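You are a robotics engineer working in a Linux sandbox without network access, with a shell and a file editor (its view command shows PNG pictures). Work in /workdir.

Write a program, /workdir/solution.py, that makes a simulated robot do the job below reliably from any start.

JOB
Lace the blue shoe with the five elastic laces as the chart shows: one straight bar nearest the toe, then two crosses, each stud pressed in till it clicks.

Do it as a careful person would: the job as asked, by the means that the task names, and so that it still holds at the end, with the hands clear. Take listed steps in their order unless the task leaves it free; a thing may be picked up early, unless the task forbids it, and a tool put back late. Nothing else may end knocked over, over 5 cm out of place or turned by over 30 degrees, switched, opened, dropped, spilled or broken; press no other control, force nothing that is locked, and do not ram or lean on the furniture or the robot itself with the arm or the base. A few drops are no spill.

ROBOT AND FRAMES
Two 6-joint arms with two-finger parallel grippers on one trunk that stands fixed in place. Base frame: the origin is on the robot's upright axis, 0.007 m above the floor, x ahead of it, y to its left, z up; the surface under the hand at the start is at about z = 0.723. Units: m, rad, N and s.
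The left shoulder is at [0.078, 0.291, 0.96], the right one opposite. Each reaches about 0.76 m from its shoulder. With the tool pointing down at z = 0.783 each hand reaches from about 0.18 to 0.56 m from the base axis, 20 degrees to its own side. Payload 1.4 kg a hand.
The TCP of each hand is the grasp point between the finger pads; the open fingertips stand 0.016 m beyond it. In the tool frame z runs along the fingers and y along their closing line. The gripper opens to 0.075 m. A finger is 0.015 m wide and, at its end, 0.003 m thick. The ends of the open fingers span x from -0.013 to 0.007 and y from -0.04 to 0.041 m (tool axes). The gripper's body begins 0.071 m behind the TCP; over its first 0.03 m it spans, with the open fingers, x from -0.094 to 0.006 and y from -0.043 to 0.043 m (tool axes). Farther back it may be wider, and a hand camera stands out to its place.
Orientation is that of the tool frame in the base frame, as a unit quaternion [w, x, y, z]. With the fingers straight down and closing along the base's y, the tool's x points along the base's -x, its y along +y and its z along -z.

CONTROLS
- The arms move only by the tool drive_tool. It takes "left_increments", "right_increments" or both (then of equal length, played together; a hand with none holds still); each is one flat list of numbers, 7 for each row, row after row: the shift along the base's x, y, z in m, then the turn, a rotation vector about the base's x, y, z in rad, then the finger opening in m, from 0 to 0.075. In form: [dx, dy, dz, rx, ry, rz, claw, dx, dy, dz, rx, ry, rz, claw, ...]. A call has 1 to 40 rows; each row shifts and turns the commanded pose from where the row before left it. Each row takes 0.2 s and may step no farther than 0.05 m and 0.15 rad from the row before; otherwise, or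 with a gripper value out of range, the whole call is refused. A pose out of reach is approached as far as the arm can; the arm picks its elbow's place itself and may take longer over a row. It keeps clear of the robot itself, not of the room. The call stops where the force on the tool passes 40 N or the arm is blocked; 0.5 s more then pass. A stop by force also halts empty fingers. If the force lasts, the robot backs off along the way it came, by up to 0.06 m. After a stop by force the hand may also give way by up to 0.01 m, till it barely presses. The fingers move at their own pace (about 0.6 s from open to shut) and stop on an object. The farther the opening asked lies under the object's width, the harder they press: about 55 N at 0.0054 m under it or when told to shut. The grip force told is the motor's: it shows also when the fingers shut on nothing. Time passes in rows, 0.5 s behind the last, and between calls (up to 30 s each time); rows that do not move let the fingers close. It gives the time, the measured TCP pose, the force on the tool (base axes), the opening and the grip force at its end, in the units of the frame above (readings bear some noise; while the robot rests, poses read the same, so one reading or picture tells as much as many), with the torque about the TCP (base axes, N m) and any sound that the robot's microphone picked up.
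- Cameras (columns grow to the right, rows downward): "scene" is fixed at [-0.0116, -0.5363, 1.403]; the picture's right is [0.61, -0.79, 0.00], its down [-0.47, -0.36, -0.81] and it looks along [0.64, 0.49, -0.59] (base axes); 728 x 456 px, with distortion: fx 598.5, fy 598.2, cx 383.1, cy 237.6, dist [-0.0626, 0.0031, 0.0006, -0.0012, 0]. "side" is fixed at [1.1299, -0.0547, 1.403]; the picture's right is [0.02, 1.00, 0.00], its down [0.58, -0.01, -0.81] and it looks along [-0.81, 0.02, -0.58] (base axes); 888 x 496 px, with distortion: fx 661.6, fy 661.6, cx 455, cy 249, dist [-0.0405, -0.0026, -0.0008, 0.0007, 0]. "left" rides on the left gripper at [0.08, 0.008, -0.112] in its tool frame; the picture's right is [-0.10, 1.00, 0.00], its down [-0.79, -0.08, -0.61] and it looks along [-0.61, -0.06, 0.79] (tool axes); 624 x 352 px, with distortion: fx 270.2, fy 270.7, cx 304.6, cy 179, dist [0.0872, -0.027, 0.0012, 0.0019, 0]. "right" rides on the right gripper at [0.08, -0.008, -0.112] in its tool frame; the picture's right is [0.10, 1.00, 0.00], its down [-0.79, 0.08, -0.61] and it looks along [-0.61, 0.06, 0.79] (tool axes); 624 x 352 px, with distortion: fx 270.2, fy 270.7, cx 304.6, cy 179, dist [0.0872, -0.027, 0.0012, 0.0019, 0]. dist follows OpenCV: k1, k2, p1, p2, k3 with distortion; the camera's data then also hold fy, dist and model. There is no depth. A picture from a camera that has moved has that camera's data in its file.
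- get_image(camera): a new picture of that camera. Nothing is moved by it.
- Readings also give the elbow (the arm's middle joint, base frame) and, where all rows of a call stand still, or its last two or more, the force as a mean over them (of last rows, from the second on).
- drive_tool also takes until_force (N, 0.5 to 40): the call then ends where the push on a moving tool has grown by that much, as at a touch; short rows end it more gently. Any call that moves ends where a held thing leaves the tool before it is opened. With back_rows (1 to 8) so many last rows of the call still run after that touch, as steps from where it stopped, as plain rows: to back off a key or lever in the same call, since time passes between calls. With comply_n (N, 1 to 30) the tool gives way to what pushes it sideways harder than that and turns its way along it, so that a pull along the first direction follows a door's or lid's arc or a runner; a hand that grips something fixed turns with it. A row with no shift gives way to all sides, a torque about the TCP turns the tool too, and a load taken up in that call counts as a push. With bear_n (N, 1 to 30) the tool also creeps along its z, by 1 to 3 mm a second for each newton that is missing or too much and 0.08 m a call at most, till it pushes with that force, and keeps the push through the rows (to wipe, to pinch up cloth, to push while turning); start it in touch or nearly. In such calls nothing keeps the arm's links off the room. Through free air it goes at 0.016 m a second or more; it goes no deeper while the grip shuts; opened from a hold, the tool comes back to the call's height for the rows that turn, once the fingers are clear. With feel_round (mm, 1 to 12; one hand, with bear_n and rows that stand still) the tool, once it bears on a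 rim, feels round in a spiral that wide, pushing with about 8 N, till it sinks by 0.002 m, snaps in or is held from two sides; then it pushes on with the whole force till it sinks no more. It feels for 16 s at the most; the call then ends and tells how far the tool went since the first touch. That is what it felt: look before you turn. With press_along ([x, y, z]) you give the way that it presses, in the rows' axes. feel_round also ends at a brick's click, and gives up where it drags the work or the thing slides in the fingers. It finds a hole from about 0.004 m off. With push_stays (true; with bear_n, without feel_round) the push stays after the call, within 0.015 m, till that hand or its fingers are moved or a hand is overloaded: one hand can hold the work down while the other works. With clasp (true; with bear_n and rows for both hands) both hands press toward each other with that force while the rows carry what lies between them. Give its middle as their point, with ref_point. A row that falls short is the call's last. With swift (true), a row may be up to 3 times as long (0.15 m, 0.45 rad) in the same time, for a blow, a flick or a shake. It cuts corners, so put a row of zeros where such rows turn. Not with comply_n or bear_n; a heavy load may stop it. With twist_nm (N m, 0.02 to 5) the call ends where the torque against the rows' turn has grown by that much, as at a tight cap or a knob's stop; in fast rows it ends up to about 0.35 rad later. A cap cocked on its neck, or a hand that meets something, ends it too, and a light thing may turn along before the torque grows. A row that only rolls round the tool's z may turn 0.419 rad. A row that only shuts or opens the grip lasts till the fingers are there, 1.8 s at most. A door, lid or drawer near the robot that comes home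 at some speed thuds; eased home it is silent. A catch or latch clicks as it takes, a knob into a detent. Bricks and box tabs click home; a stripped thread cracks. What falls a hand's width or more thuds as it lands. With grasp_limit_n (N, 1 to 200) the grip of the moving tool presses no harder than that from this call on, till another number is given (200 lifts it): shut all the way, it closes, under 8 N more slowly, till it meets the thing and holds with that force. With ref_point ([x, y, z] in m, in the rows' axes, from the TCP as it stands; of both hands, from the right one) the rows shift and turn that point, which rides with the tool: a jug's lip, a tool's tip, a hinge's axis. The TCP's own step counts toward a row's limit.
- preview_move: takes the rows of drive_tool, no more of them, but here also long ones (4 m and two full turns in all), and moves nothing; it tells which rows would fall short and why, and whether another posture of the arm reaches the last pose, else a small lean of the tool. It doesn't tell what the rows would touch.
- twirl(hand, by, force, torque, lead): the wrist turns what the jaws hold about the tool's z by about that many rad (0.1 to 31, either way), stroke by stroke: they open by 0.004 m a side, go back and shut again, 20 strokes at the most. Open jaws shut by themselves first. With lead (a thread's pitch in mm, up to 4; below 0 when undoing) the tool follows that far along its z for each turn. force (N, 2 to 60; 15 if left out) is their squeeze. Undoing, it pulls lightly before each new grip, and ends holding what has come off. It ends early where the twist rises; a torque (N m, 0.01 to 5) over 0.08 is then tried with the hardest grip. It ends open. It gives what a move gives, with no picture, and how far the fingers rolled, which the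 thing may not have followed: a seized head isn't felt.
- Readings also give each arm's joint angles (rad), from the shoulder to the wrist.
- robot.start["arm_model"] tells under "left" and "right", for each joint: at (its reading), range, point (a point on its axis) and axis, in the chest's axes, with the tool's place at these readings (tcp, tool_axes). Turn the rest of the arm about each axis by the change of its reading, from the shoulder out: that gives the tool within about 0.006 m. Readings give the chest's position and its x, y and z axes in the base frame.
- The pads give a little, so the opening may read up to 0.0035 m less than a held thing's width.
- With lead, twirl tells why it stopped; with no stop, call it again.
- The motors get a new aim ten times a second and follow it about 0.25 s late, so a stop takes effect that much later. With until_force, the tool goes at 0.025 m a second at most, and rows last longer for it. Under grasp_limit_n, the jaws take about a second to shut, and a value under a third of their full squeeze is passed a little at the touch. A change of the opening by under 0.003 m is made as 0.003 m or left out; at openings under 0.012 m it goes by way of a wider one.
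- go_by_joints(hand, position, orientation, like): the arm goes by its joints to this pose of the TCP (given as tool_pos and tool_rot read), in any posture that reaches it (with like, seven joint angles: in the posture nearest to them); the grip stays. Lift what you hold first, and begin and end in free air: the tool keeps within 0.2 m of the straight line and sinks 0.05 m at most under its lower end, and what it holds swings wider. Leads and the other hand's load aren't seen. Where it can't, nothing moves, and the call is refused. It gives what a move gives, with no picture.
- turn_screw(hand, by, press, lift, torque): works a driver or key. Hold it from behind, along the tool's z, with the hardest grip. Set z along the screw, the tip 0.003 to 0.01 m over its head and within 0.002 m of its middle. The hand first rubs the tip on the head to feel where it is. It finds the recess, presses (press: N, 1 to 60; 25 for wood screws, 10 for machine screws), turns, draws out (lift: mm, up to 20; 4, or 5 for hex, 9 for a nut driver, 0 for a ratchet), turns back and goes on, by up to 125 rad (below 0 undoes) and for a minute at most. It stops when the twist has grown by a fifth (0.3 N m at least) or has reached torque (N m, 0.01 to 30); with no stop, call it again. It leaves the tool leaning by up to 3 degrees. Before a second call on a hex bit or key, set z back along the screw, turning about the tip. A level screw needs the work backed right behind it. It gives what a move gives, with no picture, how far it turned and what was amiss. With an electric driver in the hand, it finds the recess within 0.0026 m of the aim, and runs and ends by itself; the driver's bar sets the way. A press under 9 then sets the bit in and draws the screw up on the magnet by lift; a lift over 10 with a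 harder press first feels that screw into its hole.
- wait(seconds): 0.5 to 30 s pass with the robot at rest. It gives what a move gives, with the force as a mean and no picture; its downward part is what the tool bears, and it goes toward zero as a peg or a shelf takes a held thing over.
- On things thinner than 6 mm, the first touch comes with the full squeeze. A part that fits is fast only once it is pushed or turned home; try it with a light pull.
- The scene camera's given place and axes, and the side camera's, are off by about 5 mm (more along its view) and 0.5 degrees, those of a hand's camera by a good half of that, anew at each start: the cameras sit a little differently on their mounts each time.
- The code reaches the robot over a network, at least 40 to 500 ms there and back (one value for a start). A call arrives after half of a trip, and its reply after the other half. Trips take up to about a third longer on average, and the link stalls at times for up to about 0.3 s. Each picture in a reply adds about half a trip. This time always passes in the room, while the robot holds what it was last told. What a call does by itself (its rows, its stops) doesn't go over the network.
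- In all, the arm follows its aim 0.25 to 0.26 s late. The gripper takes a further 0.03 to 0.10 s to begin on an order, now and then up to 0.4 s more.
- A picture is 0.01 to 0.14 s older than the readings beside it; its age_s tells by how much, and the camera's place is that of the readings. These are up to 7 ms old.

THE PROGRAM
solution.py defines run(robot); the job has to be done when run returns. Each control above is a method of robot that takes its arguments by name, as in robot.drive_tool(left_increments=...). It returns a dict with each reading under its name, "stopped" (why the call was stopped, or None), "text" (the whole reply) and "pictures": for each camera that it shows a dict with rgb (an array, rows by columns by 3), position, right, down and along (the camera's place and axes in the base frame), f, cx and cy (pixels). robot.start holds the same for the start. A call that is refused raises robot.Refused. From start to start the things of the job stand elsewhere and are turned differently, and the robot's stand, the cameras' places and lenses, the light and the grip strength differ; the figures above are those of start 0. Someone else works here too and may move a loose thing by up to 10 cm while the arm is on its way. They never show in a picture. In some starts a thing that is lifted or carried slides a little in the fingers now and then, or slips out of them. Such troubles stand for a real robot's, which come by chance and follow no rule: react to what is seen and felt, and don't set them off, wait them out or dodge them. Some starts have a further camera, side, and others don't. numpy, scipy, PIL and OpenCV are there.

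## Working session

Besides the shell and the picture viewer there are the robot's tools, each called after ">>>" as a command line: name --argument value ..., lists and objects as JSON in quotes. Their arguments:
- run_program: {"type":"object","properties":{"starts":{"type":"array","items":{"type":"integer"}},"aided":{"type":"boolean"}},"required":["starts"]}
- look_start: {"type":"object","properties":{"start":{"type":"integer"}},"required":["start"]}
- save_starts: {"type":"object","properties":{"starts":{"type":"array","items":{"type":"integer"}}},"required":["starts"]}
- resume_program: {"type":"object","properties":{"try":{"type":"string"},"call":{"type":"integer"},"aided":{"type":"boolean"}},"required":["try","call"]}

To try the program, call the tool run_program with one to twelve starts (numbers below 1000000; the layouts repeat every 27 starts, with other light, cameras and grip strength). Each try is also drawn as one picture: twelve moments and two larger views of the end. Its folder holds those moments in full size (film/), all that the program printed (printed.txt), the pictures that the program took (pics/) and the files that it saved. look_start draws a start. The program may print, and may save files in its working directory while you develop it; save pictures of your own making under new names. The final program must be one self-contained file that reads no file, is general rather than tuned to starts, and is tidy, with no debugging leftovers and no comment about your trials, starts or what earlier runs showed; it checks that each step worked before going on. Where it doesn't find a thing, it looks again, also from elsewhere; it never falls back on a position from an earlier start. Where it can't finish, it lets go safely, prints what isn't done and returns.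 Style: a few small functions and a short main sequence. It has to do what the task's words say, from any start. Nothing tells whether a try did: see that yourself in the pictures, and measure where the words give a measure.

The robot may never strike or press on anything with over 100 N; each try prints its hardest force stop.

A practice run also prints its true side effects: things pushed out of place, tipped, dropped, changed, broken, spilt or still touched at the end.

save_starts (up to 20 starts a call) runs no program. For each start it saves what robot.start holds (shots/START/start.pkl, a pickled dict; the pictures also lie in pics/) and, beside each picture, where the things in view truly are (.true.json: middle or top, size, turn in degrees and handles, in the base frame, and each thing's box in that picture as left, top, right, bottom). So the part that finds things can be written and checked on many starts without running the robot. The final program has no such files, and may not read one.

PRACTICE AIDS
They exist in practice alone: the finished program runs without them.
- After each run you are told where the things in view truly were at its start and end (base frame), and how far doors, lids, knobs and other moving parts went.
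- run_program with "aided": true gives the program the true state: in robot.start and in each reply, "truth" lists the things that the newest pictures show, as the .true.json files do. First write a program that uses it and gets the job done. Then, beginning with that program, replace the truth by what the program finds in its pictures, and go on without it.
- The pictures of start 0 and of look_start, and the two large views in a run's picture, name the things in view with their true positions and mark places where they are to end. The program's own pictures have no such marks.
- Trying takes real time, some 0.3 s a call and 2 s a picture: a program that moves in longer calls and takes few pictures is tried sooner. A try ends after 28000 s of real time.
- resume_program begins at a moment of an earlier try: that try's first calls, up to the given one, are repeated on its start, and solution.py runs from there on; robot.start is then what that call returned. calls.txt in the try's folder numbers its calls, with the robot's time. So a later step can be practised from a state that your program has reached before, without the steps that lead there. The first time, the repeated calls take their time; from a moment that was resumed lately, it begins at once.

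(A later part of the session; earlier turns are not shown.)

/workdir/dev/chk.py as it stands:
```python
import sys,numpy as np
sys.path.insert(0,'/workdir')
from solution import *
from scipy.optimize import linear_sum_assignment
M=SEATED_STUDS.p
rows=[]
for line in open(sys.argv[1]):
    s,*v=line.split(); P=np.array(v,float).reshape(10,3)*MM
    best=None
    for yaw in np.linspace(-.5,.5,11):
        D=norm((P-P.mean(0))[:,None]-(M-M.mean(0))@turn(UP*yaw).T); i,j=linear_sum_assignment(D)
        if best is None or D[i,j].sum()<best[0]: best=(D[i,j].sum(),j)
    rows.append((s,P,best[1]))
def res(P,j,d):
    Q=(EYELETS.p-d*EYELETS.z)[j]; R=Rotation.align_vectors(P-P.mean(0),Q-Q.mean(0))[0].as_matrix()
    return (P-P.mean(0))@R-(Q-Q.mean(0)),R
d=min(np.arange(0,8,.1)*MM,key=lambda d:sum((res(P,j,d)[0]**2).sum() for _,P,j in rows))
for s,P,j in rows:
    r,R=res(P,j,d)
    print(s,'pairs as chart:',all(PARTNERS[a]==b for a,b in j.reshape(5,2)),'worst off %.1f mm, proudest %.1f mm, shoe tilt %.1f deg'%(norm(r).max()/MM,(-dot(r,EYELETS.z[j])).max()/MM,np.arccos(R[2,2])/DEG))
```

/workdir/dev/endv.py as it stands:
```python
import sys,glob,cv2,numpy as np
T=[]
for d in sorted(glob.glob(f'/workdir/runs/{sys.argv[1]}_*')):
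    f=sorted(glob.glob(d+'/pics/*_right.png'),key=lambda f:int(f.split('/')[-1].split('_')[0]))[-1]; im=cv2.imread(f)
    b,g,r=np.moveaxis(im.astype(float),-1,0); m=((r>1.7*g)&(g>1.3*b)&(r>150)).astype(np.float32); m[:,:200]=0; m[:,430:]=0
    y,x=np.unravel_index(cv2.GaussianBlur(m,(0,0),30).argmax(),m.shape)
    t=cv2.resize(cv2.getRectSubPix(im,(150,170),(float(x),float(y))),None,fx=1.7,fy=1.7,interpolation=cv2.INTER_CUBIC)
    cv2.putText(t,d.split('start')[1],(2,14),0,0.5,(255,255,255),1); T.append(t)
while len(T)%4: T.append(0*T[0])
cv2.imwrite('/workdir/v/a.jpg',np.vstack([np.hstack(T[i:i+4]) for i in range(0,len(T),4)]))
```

>>> run_program --starts '[40016,40017,40018,40019,40020,40021,40022,40023,40024,40025,40026,40027]' --aided false

```text
start 40016: the program ran to its end; ended at 1487 s after 597 calls; force stops 0; side effects: none; picture: runs/066_start40016/film.png
truly, at the start (base frame, m): orange elastic lace middle [0.664, 0.247, 0.749]; lace stud middle [0.637, 0.263, 0.749], turned -121.0 degrees; lace stud middle [0.69, 0.231, 0.749], turned 59.0 degrees; orange elastic lace middle [0.642, 0.211, 0.749]; lace stud middle [0.616, 0.227, 0.749], turned -121.0 degrees; lace stud middle [0.669, 0.195, 0.749], turned 59.0 degrees; orange elastic lace middle [0.621, 0.175, 0.749]; lace stud middle [0.594, 0.191, 0.749], turned -121.0 degrees; lace stud middle [0.647, 0.159, 0.749], turned 59.0 degrees; orange elastic lace middle [0.599, 0.139, 0.749]; lace stud middle [0.573, 0.155, 0.749], turned -121.0 degrees; lace stud middle [0.626, 0.123, 0.749], turned 59.0 degrees; orange elastic lace middle [0.578, 0.103, 0.749]; lace stud middle [0.551, 0.118, 0.749], turned -121.0 degrees; lace stud middle [0.604, 0.087, 0.749], turned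 59.0 degrees; blue shoe tongue middle [0.481, -0.193, 0.833], turned to -6.5 degrees (shut -43.0, open 0.0)
truly, at the end (base frame, m): orange elastic lace middle [0.488, -0.197, 0.855]; lace stud middle [0.493, -0.223, 0.854], turned -4.0 degrees; lace stud middle [0.488, -0.172, 0.852], turned 172.0 degrees; orange elastic lace middle [0.49, -0.195, 0.852]; lace stud middle [0.477, -0.216, 0.852], turned -40.0 degrees; lace stud middle [0.505, -0.175, 0.853], turned 125.0 degrees; orange elastic lace middle [0.457, -0.19, 0.837]; lace stud middle [0.461, -0.212, 0.844], turned 43.0 degrees; lace stud middle [0.458, -0.164, 0.835], turned -172.0 degrees; orange elastic lace middle [0.458, -0.186, 0.836]; lace stud middle [0.446, -0.208, 0.836], turned -19.0 degrees; lace stud middle [0.473, -0.168, 0.844], turned 140.0 degrees; orange elastic lace middle [0.441, -0.184, 0.826]; lace stud middle [0.432, -0.204, 0.828], turned -23.0 degrees; lace stud middle [0.443, -0.161, 0.827], turned 167.0 degrees; blue shoe tongue middle [0.483, -0.194, 0.834], turned to -6.4 degrees (shut -43.0, open 0.0)
truly, parts that move: blue shoe tongue turns from -43 (shut) to 0 (open) degrees: -6.5 at the start, -6.6 to -6.3 on the way, -6.4 at the end
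Trying again: something is in the way of the right hand.
All ten studs have clicked home.

start 40017: the program ran to its end; ended at 1601 s after 661 calls; force stops 0; side effects: none; picture: runs/066_start40017/film.png
truly, at the start (base frame, m): orange elastic lace middle [0.633, 0.019, 0.746]; lace stud middle [0.603, 0.025, 0.746], turned -100.0 degrees; lace stud middle [0.664, 0.014, 0.746], turned 80.0 degrees; orange elastic lace middle [0.626, -0.022, 0.746]; lace stud middle [0.595, -0.017, 0.746], turned -100.0 degrees; lace stud middle [0.656, -0.028, 0.746], turned 80.0 degrees; orange elastic lace middle [0.618, -0.063, 0.746]; lace stud middle [0.588, -0.058, 0.746], turned -100.0 degrees; lace stud middle [0.649, -0.069, 0.746], turned 80.0 degrees; orange elastic lace middle [0.611, -0.105, 0.746]; lace stud middle [0.58, -0.099, 0.746], turned -100.0 degrees; lace stud middle [0.641, -0.11, 0.746], turned 80.0 degrees; orange elastic lace middle [0.603, -0.146, 0.746]; lace stud middle [0.573, -0.141, 0.746], turned -100.0 degrees; lace stud middle [0.634, -0.152, 0.746], turned 80.0 degrees; blue shoe tongue middle [0.456, -0.383, 0.83], turned to -6.5 degrees (shut -43.0, open 0.0)
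truly, at the end (base frame, m): orange elastic lace middle [0.414, -0.374, 0.824]; lace stud middle [0.402, -0.395, 0.824], turned -19.0 degrees; lace stud middle [0.414, -0.351, 0.824], turned 167.0 degrees; orange elastic lace middle [0.433, -0.379, 0.835]; lace stud middle [0.417, -0.399, 0.833], turned -43.0 degrees; lace stud middle [0.443, -0.358, 0.841], turned 139.0 degrees; orange elastic lace middle [0.435, -0.379, 0.838]; lace stud middle [0.432, -0.403, 0.841], turned -9.0 degrees; lace stud middle [0.429, -0.354, 0.832], turned -171.0 degrees; orange elastic lace middle [0.462, -0.385, 0.851]; lace stud middle [0.447, -0.406, 0.849], turned -32.0 degrees; lace stud middle [0.476, -0.365, 0.85], turned 146.0 degrees; orange elastic lace middle [0.461, -0.388, 0.851]; lace stud middle [0.464, -0.413, 0.85], turned 24.0 degrees; lace stud middle [0.459, -0.362, 0.849], turned 171.0 degrees; blue shoe tongue middle [0.454, -0.385, 0.83], turned to -6.5 degrees (shut -43.0, open 0.0)
truly, parts that move: blue shoe tongue turns from -43 (shut) to 0 (open) degrees: -6.5 at the start, -6.6 to -6.4 on the way, -6.5 at the end
Trying again: something is in the way of the right hand.
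All ten studs have clicked home.

start 40018: the program ran to its end; ended at 1394 s after 611 calls; force stops 0; side effects: none; picture: runs/066_start40018/film.png
truly, at the start (base frame, m): orange elastic lace middle [0.565, 0.062, 0.756]; lace stud middle [0.534, 0.061, 0.756], turned -89.0 degrees; lace stud middle [0.596, 0.062, 0.756], turned 91.0 degrees; orange elastic lace middle [0.566, 0.02, 0.756]; lace stud middle [0.535, 0.019, 0.756], turned -89.0 degrees; lace stud middle [0.597, 0.02, 0.756], turned 91.0 degrees; orange elastic lace middle [0.567, -0.022, 0.756]; lace stud middle [0.536, -0.023, 0.756], turned -89.0 degrees; lace stud middle [0.598, -0.022, 0.756], turned 91.0 degrees; orange elastic lace middle [0.568, -0.064, 0.756]; lace stud middle [0.537, -0.065, 0.756], turned -89.0 degrees; lace stud middle [0.599, -0.064, 0.756], turned 91.0 degrees; orange elastic lace middle [0.569, -0.106, 0.756]; lace stud middle [0.538, -0.107, 0.756], turned -89.0 degrees; lace stud middle [0.6, -0.106, 0.756], turned 91.0 degrees; blue shoe tongue middle [0.413, -0.471, 0.84], turned to -6.5 degrees (shut -43.0, open 0.0)
truly, at the end (base frame, m): orange elastic lace middle [0.377, -0.456, 0.834]; lace stud middle [0.363, -0.475, 0.834], turned -35.0 degrees; lace stud middle [0.38, -0.433, 0.834], turned 161.0 degrees; orange elastic lace middle [0.396, -0.464, 0.846]; lace stud middle [0.377, -0.481, 0.842], turned -43.0 degrees; lace stud middle [0.408, -0.444, 0.851], turned 133.0 degrees; orange elastic lace middle [0.396, -0.463, 0.848]; lace stud middle [0.391, -0.487, 0.851], turned -15.0 degrees; lace stud middle [0.394, -0.438, 0.842], turned -180.0 degrees; orange elastic lace middle [0.425, -0.475, 0.865]; lace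 stud middle [0.406, -0.493, 0.859], turned -38.0 degrees; lace stud middle [0.439, -0.455, 0.86], turned 140.0 degrees; orange elastic lace middle [0.424, -0.475, 0.866]; lace stud middle [0.421, -0.501, 0.861], turned -14.0 degrees; lace stud middle [0.423, -0.45, 0.859], turned 166.0 degrees; blue shoe tongue middle [0.415, -0.472, 0.84], turned to -6.6 degrees (shut -43.0, open 0.0)
truly, parts that move: blue shoe tongue turns from -43 (shut) to 0 (open) degrees: -6.5 at the start, -6.6 to -6.5 on the way, -6.6 at the end
Trying again: the right arm was stopped.
All ten studs have clicked home.

start 40019: the program ran to its end; ended at 1776 s after 676 calls; force stops 0; side effects: none; picture: runs/066_start40019/film.png
truly, at the start (base frame, m): orange elastic lace middle [0.529, 0.217, 0.742]; lace stud middle [0.501, 0.204, 0.742], turned -65.0 degrees; lace stud middle [0.557, 0.231, 0.742], turned 115.0 degrees; orange elastic lace middle [0.547, 0.179, 0.742]; lace stud middle [0.519, 0.166, 0.742], turned -65.0 degrees; lace stud middle [0.575, 0.193, 0.742], turned 115.0 degrees; orange elastic lace middle [0.565, 0.142, 0.742]; lace stud middle [0.537, 0.128, 0.742], turned -65.0 degrees; lace stud middle [0.593, 0.155, 0.742], turned 115.0 degrees; orange elastic lace middle [0.583, 0.104, 0.742]; lace stud middle [0.555, 0.09, 0.742], turned -65.0 degrees; lace stud middle [0.611, 0.117, 0.742], turned 115.0 degrees; orange elastic lace middle [0.601, 0.066, 0.742]; lace stud middle [0.574, 0.052, 0.742], turned -65.0 degrees; lace stud middle [0.629, 0.079, 0.742], turned 115.0 degrees; blue shoe tongue middle [0.545, -0.333, 0.826], turned to -6.5 degrees (shut -43.0, open 0.0)
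truly, at the end (base frame, m): orange elastic lace middle [0.505, -0.325, 0.819]; lace stud middle [0.498, -0.346, 0.82], turned -3.0 degrees; lace stud middle [0.506, -0.302, 0.82], turned 169.0 degrees; orange elastic lace middle [0.528, -0.329, 0.832]; lace stud middle [0.513, -0.349, 0.828], turned -35.0 degrees; lace stud middle [0.536, -0.307, 0.837], turned 147.0 degrees; orange elastic lace middle [0.526, -0.328, 0.831]; lace stud middle [0.527, -0.352, 0.837], turned 22.0 degrees; lace stud middle [0.521, -0.304, 0.828], turned -168.0 degrees; orange elastic lace middle [0.559, -0.334, 0.851]; lace stud middle [0.543, -0.355, 0.845], turned -39.0 degrees; lace stud middle [0.569, -0.311, 0.846], turned 153.0 degrees; orange elastic lace middle [0.558, -0.335, 0.852]; lace stud middle [0.56, -0.36, 0.847], turned -4.0 degrees; lace stud middle [0.552, -0.31, 0.845], turned 173.0 degrees; blue shoe tongue middle [0.548, -0.333, 0.826], turned to -6.2 degrees (shut -43.0, open 0.0)
truly, parts that move: blue shoe tongue turns from -43 (shut) to 0 (open) degrees: -6.5 at the start, -6.6 to -6.1 on the way, -6.2 at the end
Taking a new grip: the peg keeps missing its eyelet.
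All ten studs have clicked home.

start 40020: the program ran to its end; ended at 1906 s after 743 calls; force stops 0; side effects: none; picture: runs/066_start40020/film.png
truly, at the start (base frame, m): orange elastic lace middle [0.601, 0.125, 0.753]; lace stud middle [0.57, 0.128, 0.753], turned -96.0 degrees; lace stud middle [0.632, 0.122, 0.753], turned 84.0 degrees; orange elastic lace middle [0.597, 0.083, 0.753]; lace stud middle [0.566, 0.087, 0.753], turned -96.0 degrees; lace stud middle [0.628, 0.08, 0.753], turned 84.0 degrees; orange elastic lace middle [0.593, 0.042, 0.753]; lace stud middle [0.562, 0.045, 0.753], turned -96.0 degrees; lace stud middle [0.623, 0.039, 0.753], turned 84.0 degrees; orange elastic lace middle [0.588, 0.0, 0.753]; lace stud middle [0.558, 0.003, 0.753], turned -96.0 degrees; lace stud middle [0.619, -0.003, 0.753], turned 84.0 degrees; orange elastic lace middle [0.584, -0.042, 0.753]; lace stud middle [0.554, -0.039, 0.753], turned -96.0 degrees; lace stud middle [0.615, -0.045, 0.753], turned 84.0 degrees; lace holder middle [0.593, 0.042, 0.743], turned -96.0 degrees
truly, at the end (base frame, m): orange elastic lace middle [0.52, -0.318, 0.829]; lace stud middle [0.518, -0.339, 0.831], turned 4.0 degrees; lace stud middle [0.516, -0.294, 0.831], turned 178.0 degrees; orange elastic lace middle [0.543, -0.316, 0.842]; lace stud middle [0.534, -0.339, 0.839], turned -22.0 degrees; lace stud middle [0.547, -0.292, 0.847], turned 157.0 degrees; orange elastic lace middle [0.546, -0.314, 0.847]; lace stud middle [0.549, -0.338, 0.848], turned -11.0 degrees; lace stud middle [0.531, -0.293, 0.839], turned -154.0 degrees; orange elastic lace middle [0.576, -0.314, 0.859]; lace stud middle [0.565, -0.337, 0.856],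 turned -53.0 degrees; lace stud middle [0.58, -0.289, 0.857], turned 165.0 degrees; orange elastic lace middle [0.575, -0.315, 0.861]; lace stud middle [0.582, -0.338, 0.858], turned -19.0 degrees; lace stud middle [0.563, -0.291, 0.856], turned -172.0 degrees; blue shoe tongue middle [0.565, -0.314, 0.837], turned to -6.4 degrees (shut -43.0, open 0.0)
truly, parts that move: blue shoe tongue turns from -43 (shut) to 0 (open) degrees: -6.5 at the start, -6.6 to -6.4 on the way, -6.4 at the end
All ten studs have clicked home.

start 40021: the program ran to its end; ended at 1405 s after 618 calls; force stops 0; side effects: none; picture: runs/066_start40021/film.png
truly, at the start (base frame, m): orange elastic lace middle [0.601, 0.067, 0.739]; lace stud middle [0.57, 0.071, 0.739], turned -98.0 degrees; lace stud middle [0.631, 0.062, 0.739], turned 82.0 degrees; orange elastic lace middle [0.595, 0.025, 0.739]; lace stud middle [0.564, 0.03, 0.739], turned -98.0 degrees; lace stud middle [0.625, 0.021, 0.739], turned 82.0 degrees; orange elastic lace middle [0.589, -0.017, 0.739]; lace stud middle [0.558, -0.012, 0.739], turned -98.0 degrees; lace stud middle [0.619, -0.021, 0.739], turned 82.0 degrees; orange elastic lace middle [0.583, -0.058, 0.739]; lace stud middle [0.552, -0.054, 0.739], turned -98.0 degrees; lace stud middle [0.613, -0.063, 0.739], turned 82.0 degrees; orange elastic lace middle [0.577, -0.1, 0.739]; lace stud middle [0.546, -0.095, 0.739], turned -98.0 degrees; lace stud middle [0.607, -0.104, 0.739], turned 82.0 degrees; blue shoe tongue middle [0.471, -0.345, 0.823], turned to -6.5 degrees (shut -43.0, open 0.0)
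truly, at the end (base frame, m): orange elastic lace middle [0.428, -0.337, 0.814]; lace stud middle [0.423, -0.358, 0.817], turned -11.0 degrees; lace stud middle [0.432, -0.314, 0.817], turned 170.0 degrees; orange elastic lace middle [0.452, -0.34, 0.827]; lace stud middle [0.438, -0.361, 0.825], turned -36.0 degrees; lace stud middle [0.462, -0.319, 0.834], turned 143.0 degrees; orange elastic lace middle [0.454, -0.34, 0.832]; lace stud middle [0.453, -0.365, 0.834], turned 1.0 degrees; lace stud middle [0.447, -0.317, 0.825], turned -169.0 degrees; orange elastic lace middle [0.484, -0.347, 0.846]; lace stud middle [0.468, -0.368, 0.842], turned -38.0 degrees; lace stud middle [0.495, -0.325, 0.843], turned 149.0 degrees; orange elastic lace middle [0.474, -0.349, 0.848]; lace stud middle [0.485, -0.373, 0.844], turned 15.0 degrees; lace stud middle [0.478, -0.323, 0.842], turned 172.0 degrees; blue shoe tongue middle [0.474, -0.346, 0.823], turned to -6.4 degrees (shut -43.0, open 0.0)
truly, parts that move: blue shoe tongue turns from -43 (shut) to 0 (open) degrees: -6.5 at the start, -6.6 to -6.3 on the way, -6.4 at the end
Taking a new grip: the peg keeps missing its eyelet.
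All ten studs have clicked home.

start 40022: the program ran to its end; ended at 1522 s after 659 calls; force stops 0; side effects: none; picture: runs/066_start40022/film.png
truly, at the start (base frame, m): orange elastic lace middle [0.563, 0.218, 0.754]; lace stud middle [0.532, 0.217, 0.754], turned -89.0 degrees; lace stud middle [0.594, 0.218, 0.754], turned 91.0 degrees; orange elastic lace middle [0.563, 0.176, 0.754]; lace stud middle [0.532, 0.175, 0.754], turned -89.0 degrees; lace stud middle [0.594, 0.176, 0.754], turned 91.0 degrees; orange elastic lace middle [0.564, 0.134, 0.754]; lace stud middle [0.533, 0.133, 0.754], turned -89.0 degrees; lace stud middle [0.595, 0.134, 0.754], turned 91.0 degrees; orange elastic lace middle [0.564, 0.092, 0.754]; lace stud middle [0.533, 0.091, 0.754], turned -89.0 degrees; lace stud middle [0.595, 0.092, 0.754], turned 91.0 degrees; orange elastic lace middle [0.565, 0.05, 0.754]; lace stud middle [0.534, 0.049, 0.754], turned -89.0 degrees; lace stud middle [0.596, 0.05, 0.754], turned 91.0 degrees; lace holder middle [0.564, 0.134, 0.744], turned -89.0 degrees
truly, at the end (base frame, m): orange elastic lace middle [0.49, -0.34, 0.83]; lace stud middle [0.49, -0.362, 0.832], turned 3.0 degrees; lace stud middle [0.483, -0.317, 0.831], turned -175.0 degrees; orange elastic lace middle [0.513, -0.336, 0.844]; lace stud middle [0.505, -0.36, 0.84], turned -14.0 degrees; lace stud middle [0.513, -0.312, 0.848], turned 162.0 degrees; orange elastic lace middle [0.51, -0.335, 0.842]; lace stud middle [0.52, -0.357, 0.848], turned 39.0 degrees; lace stud middle [0.498, -0.315, 0.84], turned -160.0 degrees; orange elastic lace middle [0.543, -0.329, 0.86]; lace stud middle [0.536, -0.355, 0.856], turned -11.0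 degrees; lace stud middle [0.545, -0.305, 0.857], turned 171.0 degrees; orange elastic lace middle [0.543, -0.33, 0.862]; lace stud middle [0.554, -0.354, 0.859], turned 9.0 degrees; lace stud middle [0.529, -0.309, 0.856], turned -169.0 degrees; blue shoe tongue middle [0.533, -0.332, 0.837], turned to -6.6 degrees (shut -43.0, open 0.0)
truly, parts that move: blue shoe tongue turns from -43 (shut) to 0 (open) degrees: -6.5 at the start, -6.7 to -6.4 on the way, -6.6 at the end
All ten studs have clicked home.

start 40023: the program ran to its end; ended at 1591 s after 676 calls; force stops 0; side effects: none; picture: runs/066_start40023/film.png
truly, at the start (base frame, m): orange elastic lace middle [0.591, 0.048, 0.755]; lace stud middle [0.561, 0.056, 0.755], turned -105.0 degrees; lace stud middle [0.621, 0.04, 0.755], turned 75.0 degrees; orange elastic lace middle [0.58, 0.008, 0.755]; lace stud middle [0.55, 0.016, 0.755], turned -105.0 degrees; lace stud middle [0.61, 0.0, 0.755], turned 75.0 degrees; orange elastic lace middle [0.569, -0.033, 0.755]; lace stud middle [0.539, -0.025, 0.755], turned -105.0 degrees; lace stud middle [0.599, -0.041, 0.755], turned 75.0 degrees; orange elastic lace middle [0.559, -0.073, 0.755]; lace stud middle [0.529, -0.065, 0.755], turned -105.0 degrees; lace stud middle [0.588, -0.081, 0.755], turned 75.0 degrees; orange elastic lace middle [0.548, -0.114, 0.755]; lace stud middle [0.518, -0.106, 0.755], turned -105.0 degrees; lace stud middle [0.578, -0.122, 0.755], turned 75.0 degrees; blue shoe tongue middle [0.481, -0.408, 0.839], turned to -6.5 degrees (shut -43.0, open 0.0)
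truly, at the end (base frame, m): orange elastic lace middle [0.444, -0.393, 0.832]; lace stud middle [0.432, -0.412, 0.833], turned -23.0 degrees; lace stud middle [0.448, -0.37, 0.833], turned 161.0 degrees; orange elastic lace middle [0.464, -0.4, 0.843]; lace stud middle [0.446, -0.417, 0.841], turned -44.0 degrees; lace stud middle [0.477, -0.38, 0.849], turned 134.0 degrees; orange elastic lace middle [0.466, -0.4, 0.848]; lace stud middle [0.46, -0.423, 0.85], turned -12.0 degrees; lace stud middle [0.462, -0.375, 0.841], turned -178.0 degrees; orange elastic lace middle [0.494, -0.411, 0.863]; lace stud middle [0.475, -0.429, 0.857], turned -39.0 degrees; lace stud middle [0.508, -0.391, 0.858], turned 142.0 degrees; orange elastic lace middle [0.492, -0.411, 0.864]; lace stud middle [0.49, -0.437, 0.859], turned 4.0 degrees; lace stud middle [0.492, -0.386, 0.857], turned 163.0 degrees; blue shoe tongue middle [0.484, -0.408, 0.839], turned to -6.3 degrees (shut -43.0, open 0.0)
truly, parts that move: blue shoe tongue turns from -43 (shut) to 0 (open) degrees: -6.5 at the start, -6.6 to -6.1 on the way, -6.3 at the end
All ten studs have clicked home.

start 40024: the program ran to its end; ended at 1794 s after 770 calls; force stops 0; side effects: none; picture: runs/066_start40024/film.png
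truly, at the start (base frame, m): orange elastic lace middle [0.578, 0.19, 0.748]; lace stud middle [0.548, 0.185, 0.748], turned -81.0 degrees; lace stud middle [0.609, 0.195, 0.748], turned 99.0 degrees; orange elastic lace middle [0.585, 0.149, 0.748]; lace stud middle [0.554, 0.144, 0.748], turned -81.0 degrees; lace stud middle [0.615, 0.153, 0.748], turned 99.0 degrees; orange elastic lace middle [0.592, 0.107, 0.748]; lace stud middle [0.561, 0.102, 0.748], turned -81.0 degrees; lace stud middle [0.622, 0.112, 0.748], turned 99.0 degrees; orange elastic lace middle [0.598, 0.066, 0.748]; lace stud middle [0.568, 0.061, 0.748], turned -81.0 degrees; lace stud middle [0.629, 0.071, 0.748], turned 99.0 degrees; orange elastic lace middle [0.605, 0.024, 0.748]; lace stud middle [0.574, 0.019, 0.748], turned -81.0 degrees; lace stud middle [0.635, 0.029, 0.748], turned 99.0 degrees; blue shoe tongue middle [0.514, -0.325, 0.832], turned to -6.5 degrees (shut -43.0, open 0.0)
truly, at the end (base frame, m): orange elastic lace middle [0.47, -0.33, 0.823]; lace stud middle [0.471, -0.351, 0.826], turned 4.0 degrees; lace stud middle [0.469, -0.306, 0.826], turned -177.0 degrees; orange elastic lace middle [0.496, -0.328, 0.838]; lace stud middle [0.486, -0.35, 0.834], turned -22.0 degrees; lace stud middle [0.499, -0.303, 0.842], turned 157.0 degrees; orange elastic lace middle [0.495, -0.327, 0.841]; lace stud middle [0.501, -0.35, 0.844], turned 25.0 degrees; lace stud middle [0.484, -0.304, 0.834], turned -154.0 degrees; orange elastic lace middle [0.527, -0.325, 0.854]; lace stud middle [0.518, -0.348, 0.851], turned -15.0 degrees; lace stud middle [0.532, -0.3, 0.852], turned 163.0 degrees; orange elastic lace middle [0.521, -0.329, 0.859]; lace stud middle [0.535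, -0.35, 0.853], turned 16.0 degrees; lace stud middle [0.515, -0.303, 0.851], turned -174.0 degrees; blue shoe tongue middle [0.517, -0.325, 0.832], turned to -6.1 degrees (shut -43.0, open 0.0)
truly, parts that move: blue shoe tongue turns from -43 (shut) to 0 (open) degrees: -6.5 at the start, -6.7 to -6.1 on the way, -6.1 at the end
Taking a new grip: the peg keeps missing its eyelet.
All ten studs have clicked home.

start 40025: the program ran to its end; ended at 1882 s after 793 calls; force stops 0; side effects: none; picture: runs/066_start40025/film.png
truly, at the start (base frame, m): orange elastic lace middle [0.571, 0.224, 0.739]; lace stud middle [0.54, 0.223, 0.739], turned -89.0 degrees; lace stud middle [0.602, 0.224, 0.739], turned 91.0 degrees; orange elastic lace middle [0.572, 0.182, 0.739]; lace stud middle [0.541, 0.182, 0.739], turned -89.0 degrees; lace stud middle [0.603, 0.182, 0.739], turned 91.0 degrees; orange elastic lace middle [0.572, 0.14, 0.739]; lace stud middle [0.541, 0.14, 0.739], turned -89.0 degrees; lace stud middle [0.603, 0.14, 0.739], turned 91.0 degrees; orange elastic lace middle [0.573, 0.098, 0.739]; lace stud middle [0.542, 0.098, 0.739], turned -89.0 degrees; lace stud middle [0.604, 0.098, 0.739], turned 91.0 degrees; orange elastic lace middle [0.573, 0.056, 0.739]; lace stud middle [0.542, 0.056, 0.739], turned -89.0 degrees; lace stud middle [0.604, 0.056, 0.739], turned 91.0 degrees; blue shoe tongue middle [0.537, -0.327, 0.823], turned to -6.5 degrees (shut -43.0, open 0.0)
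truly, at the end (base frame, m): orange elastic lace middle [0.498, -0.331, 0.816]; lace stud middle [0.494, -0.352, 0.817], turned -8.0 degrees; lace stud middle [0.491, -0.307, 0.817], turned -174.0 degrees; orange elastic lace middle [0.518, -0.328, 0.827]; lace stud middle [0.509, -0.351, 0.825], turned -24.0 degrees; lace stud middle [0.522, -0.305, 0.833], turned 160.0 degrees; orange elastic lace middle [0.52, -0.327, 0.832]; lace stud middle [0.525, -0.351, 0.834], turned 10.0 degrees; lace stud middle [0.506, -0.306, 0.825], turned -154.0 degrees; orange elastic lace middle [0.548, -0.325, 0.843]; lace stud middle [0.541, -0.35, 0.842], turned -21.0 degrees; lace stud middle [0.555, -0.301, 0.843], turned 166.0 degrees; orange elastic lace middle [0.546, -0.328, 0.844]; lace stud middle [0.558, -0.35, 0.843], turned 1.0 degrees; lace stud middle [0.538, -0.304, 0.842], turned -175.0 degrees; blue shoe tongue middle [0.54, -0.327, 0.822], turned to -6.9 degrees (shut -43.0, open 0.0)
truly, parts that move: blue shoe tongue turns from -43 (shut) to 0 (open) degrees: -6.5 at the start, -6.9 to -6.5 on the way, -6.9 at the end
Trying again: something is in the way of the right hand.
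Taking a new grip: something is in the way of the right hand.
Taking a new grip: something is in the way of the right hand.
All ten studs have clicked home.

start 40026: the program ran to its end; ended at 1380 s after 583 calls; force stops 0; side effects: none; picture: runs/066_start40026/film.png
truly, at the start (base frame, m): orange elastic lace middle [0.655, 0.131, 0.741]; lace stud middle [0.627, 0.142, 0.741], turned -112.0 degrees; lace stud middle [0.684, 0.119, 0.741], turned 68.0 degrees; orange elastic lace middle [0.64, 0.092, 0.741]; lace stud middle [0.611, 0.103, 0.741], turned -112.0 degrees; lace stud middle [0.668, 0.08, 0.741], turned 68.0 degrees; orange elastic lace middle [0.624, 0.053, 0.741]; lace stud middle [0.595, 0.064, 0.741], turned -112.0 degrees; lace stud middle [0.652, 0.041, 0.741], turned 68.0 degrees; orange elastic lace middle [0.608, 0.014, 0.741]; lace stud middle [0.579, 0.026, 0.741], turned -112.0 degrees; lace stud middle [0.637, 0.002, 0.741], turned 68.0 degrees; orange elastic lace middle [0.592, -0.025, 0.741]; lace stud middle [0.564, -0.013, 0.741], turned -112.0 degrees; lace stud middle [0.621, -0.037, 0.741], turned 68.0 degrees; blue shoe tongue middle [0.483, -0.379, 0.825], turned to -6.5 degrees (shut -43.0, open 0.0)
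truly, at the end (base frame, m): orange elastic lace middle [0.465, -0.373, 0.833]; lace stud middle [0.464, -0.397, 0.836], turned 14.0 degrees; lace stud middle [0.459, -0.349, 0.827], turned -170.0 degrees; orange elastic lace middle [0.463, -0.373, 0.83]; lace stud middle [0.448, -0.394, 0.828], turned -37.0 degrees; lace stud middle [0.474, -0.352, 0.836], turned 145.0 degrees; orange elastic lace middle [0.439, -0.369, 0.817]; lace stud middle [0.434, -0.39, 0.821], turned -11.0 degrees; lace stud middle [0.444, -0.346, 0.819], turned 170.0 degrees; orange elastic lace middle [0.493, -0.379, 0.846]; lace stud middle [0.479, -0.4, 0.844], turned -30.0 degrees; lace stud middle [0.507, -0.358, 0.845], turned 149.0 degrees; orange elastic lace middle [0.486, -0.381, 0.849]; lace stud middle [0.496, -0.406, 0.846], turned 14.0 degrees; lace stud middle [0.49, -0.356, 0.844], turned 173.0 degrees; blue shoe tongue middle [0.485, -0.378, 0.826], turned to -6.4 degrees (shut -43.0, open 0.0)
truly, parts that move: blue shoe tongue turns from -43 (shut) to 0 (open) degrees: -6.5 at the start, -6.7 to -6.3 on the way, -6.4 at the end
All ten studs have clicked home.

start 40027: the program ran to its end; ended at 1617 s after 681 calls; force stops 0; side effects: none; picture: runs/066_start40027/film.png
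truly, at the start (base frame, m): orange elastic lace middle [0.676, 0.137, 0.745]; lace stud middle [0.646, 0.145, 0.745], turned -106.0 degrees; lace stud middle [0.706, 0.128, 0.745], turned 74.0 degrees; orange elastic lace middle [0.665, 0.097, 0.745]; lace stud middle [0.635, 0.105, 0.745], turned -106.0 degrees; lace stud middle [0.694, 0.088, 0.745], turned 74.0 degrees; orange elastic lace middle [0.653, 0.056, 0.745]; lace stud middle [0.623, 0.065, 0.745], turned -106.0 degrees; lace stud middle [0.683, 0.048, 0.745], turned 74.0 degrees; orange elastic lace middle [0.641, 0.016, 0.745]; lace stud middle [0.612, 0.024, 0.745], turned -106.0 degrees; lace stud middle [0.671, 0.007, 0.745], turned 74.0 degrees; orange elastic lace middle [0.63, -0.025, 0.745]; lace stud middle [0.6, -0.016, 0.745], turned -106.0 degrees; lace stud middle [0.659, -0.033, 0.745], turned 74.0 degrees; blue shoe tongue middle [0.519, -0.367, 0.829], turned to -6.5 degrees (shut -43.0, open 0.0)
truly, at the end (base frame, m): orange elastic lace middle [0.476, -0.357, 0.82]; lace stud middle [0.471, -0.378, 0.823], turned -13.0 degrees; lace stud middle [0.481, -0.334, 0.823], turned 169.0 degrees; orange elastic lace middle [0.502, -0.362, 0.833]; lace stud middle [0.486, -0.381, 0.831], turned -46.0 degrees; lace stud middle [0.511, -0.34, 0.839], turned 143.0 degrees; orange elastic lace middle [0.501, -0.361, 0.835]; lace stud middle [0.501, -0.385, 0.84], turned 18.0 degrees; lace stud middle [0.496, -0.337, 0.831], turned -169.0 degrees; orange elastic lace middle [0.531, -0.367, 0.849]; lace stud middle [0.517, -0.388, 0.848], turned -42.0 degrees; lace stud middle [0.544, -0.345, 0.849], turned 148.0 degrees; orange elastic lace middle [0.529, -0.369, 0.849]; lace stud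 middle [0.532, -0.394, 0.849], turned 29.0 degrees; lace stud middle [0.527, -0.343, 0.848], turned 173.0 degrees; blue shoe tongue middle [0.522, -0.366, 0.829], turned to -6.6 degrees (shut -43.0, open 0.0)
truly, parts that move: blue shoe tongue turns from -43 (shut) to 0 (open) degrees: -6.5 at the start, -6.6 to -6.5 on the way, -6.6 at the end
Trying again: the right hand holds no stud.
Trying again: the right hand holds no stud.
Taking a new grip: the peg keeps missing its eyelet.
All ten studs have clicked home.
```

```bash
cd /workdir && cmp solution.py bak/final_066.py && cmp solution.py runs/066_start40027/solution.py && echo "same file as run" && cat > /tmp/e66.txt <<'E'
40016 493 -223 854 488 -172 852 477 -216 852 505 -175 853 461 -212 844 458 -164 835 446 -208 836 473 -168 844 432 -204 828 443 -161 827
40017 402 -395 824 414 -351 824 417 -399 833 443 -358 841 432 -403 841 429 -354 832 447 -406 849 476 -365 850 464 -413 850 459 -362 849
40018 363 -475 834 380 -433 834 377 -481 842 408 -444 851 391 -487 851 394 -438 842 406 -493 859 439 -455 860 421 -501 861 423 -450 859
40019 498 -346 820 506 -302 820 513 -349 828 536 -307 837 527 -352 837 521 -304 828 543 -355 845 569 -311 846 560 -360 847 552 -310 845
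40020 518 -339 831 516 -294 831 534 -339 839 547 -292 847 549 -338 848 531 -293 839 565 -337 856 580 -289 857 582 -338 858 563 -291 856
40021 423 -358 817 432 -314 817 438 -361 825 462 -319 834 453 -365 834 447 -317 825 468 -368 842 495 -325 843 485 -373 844 478 -323 842
40022 490 -362 832 483 -317 831 505 -360 840 513 -312 848 520 -357 848 498 -315 840 536 -355 856 545 -305 857 554 -354 859 529 -309 856
40023 432 -412 833 448 -370 833 446 -417 841 477 -380 849 460 -423 850 462 -375 841 475 -429 857 508 -391 858 490 -437 859 492 -386 857
40024 471 -351 826 469 -306 826 486 -350 834 499 -303 842 501 -350 844 484 -304 834 518 -348 851 532 -300 852 535 -350 853 515 -303 851
40025 494 -352 817 491 -307 817 509 -351 825 522 -305 833 525 -351 834 506 -306 825 541 -350 842 555 -301 843 558 -350 843 538 -304 842
40026 464 -397 836 459 -349 827 448 -394 828 474 -352 836 434 -390 821 444 -346 819 479 -400 844 507 -358 845 496 -406 846 490 -356 844
40027 471 -378 823 481 -334 823 486 -381 831 511 -340 839 501 -385 840 496 -337 831 517 -388 848 544 -345 849 532 -394 849 527 -343 848
E
python dev/chk.py /tmp/e66.txt; rm -rf __pycache__; python dev/endv.py 066; for d in runs/066_*; do echo -n "${d: -5}:$(ls $d/pics/*_left.png | wc -l) "; done; echo; for d in runs/062_start3002[456] runs/065_start30028; do echo -n "${d: -14}:$(ls $d/pics/*_left.png | wc -l) "; done
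```

```text
same file as run
40016 pairs as chart: True worst off 1.1 mm, proudest 0.4 mm, shoe tilt 0.7 deg
40017 pairs as chart: True worst off 0.9 mm, proudest 0.7 mm, shoe tilt 0.4 deg
40018 pairs as chart: True worst off 1.2 mm, proudest 0.5 mm, shoe tilt 0.3 deg
40019 pairs as chart: True worst off 0.7 mm, proudest 0.6 mm, shoe tilt 0.4 deg
40020 pairs as chart: True worst off 0.8 mm, proudest 0.5 mm, shoe tilt 0.5 deg
40021 pairs as chart: True worst off 1.0 mm, proudest 0.8 mm, shoe tilt 0.3 deg
40022 pairs as chart: True worst off 1.0 mm, proudest 0.5 mm, shoe tilt 0.7 deg
40023 pairs as chart: True worst off 1.1 mm, proudest 0.6 mm, shoe tilt 0.8 deg
40024 pairs as chart: True worst off 1.4 mm, proudest 1.3 mm, shoe tilt 0.8 deg
40025 pairs as chart: True worst off 0.9 mm, proudest 0.5 mm, shoe tilt 0.3 deg
40026 pairs as chart: True worst off 1.0 mm, proudest 0.6 mm, shoe tilt 1.2 deg
40027 pairs as chart: True worst off 1.1 mm, proudest 0.7 mm, shoe tilt 0.4 deg
40016:33 40017:33 40018:33 40019:33 40020:33 40021:33 40022:33 40023:33 40024:33 40025:33 40026:33 40027:34 
062_start30024:33 062_start30025:33 062_start30026:52 065_start30028:93 
```

View /workdir/v/a.jpg

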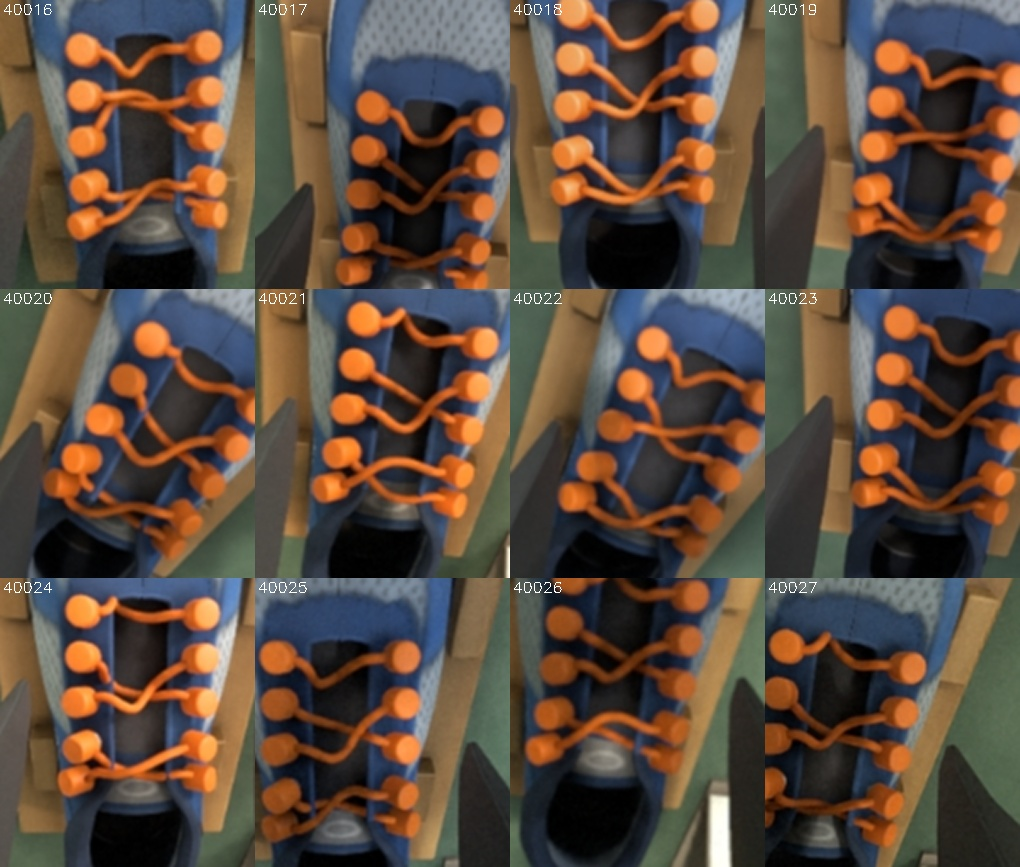

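```bash
cd /workdir && cmp solution.py bak/final_066.py && echo identical && python -m py_compile solution.py && echo compiles && wc -l solution.py && grep -nE "open\(|pickle|truth|imwrite|np\.load|np\.save" solution.py | head
```

```text
identical
compiles
1662 solution.py
```

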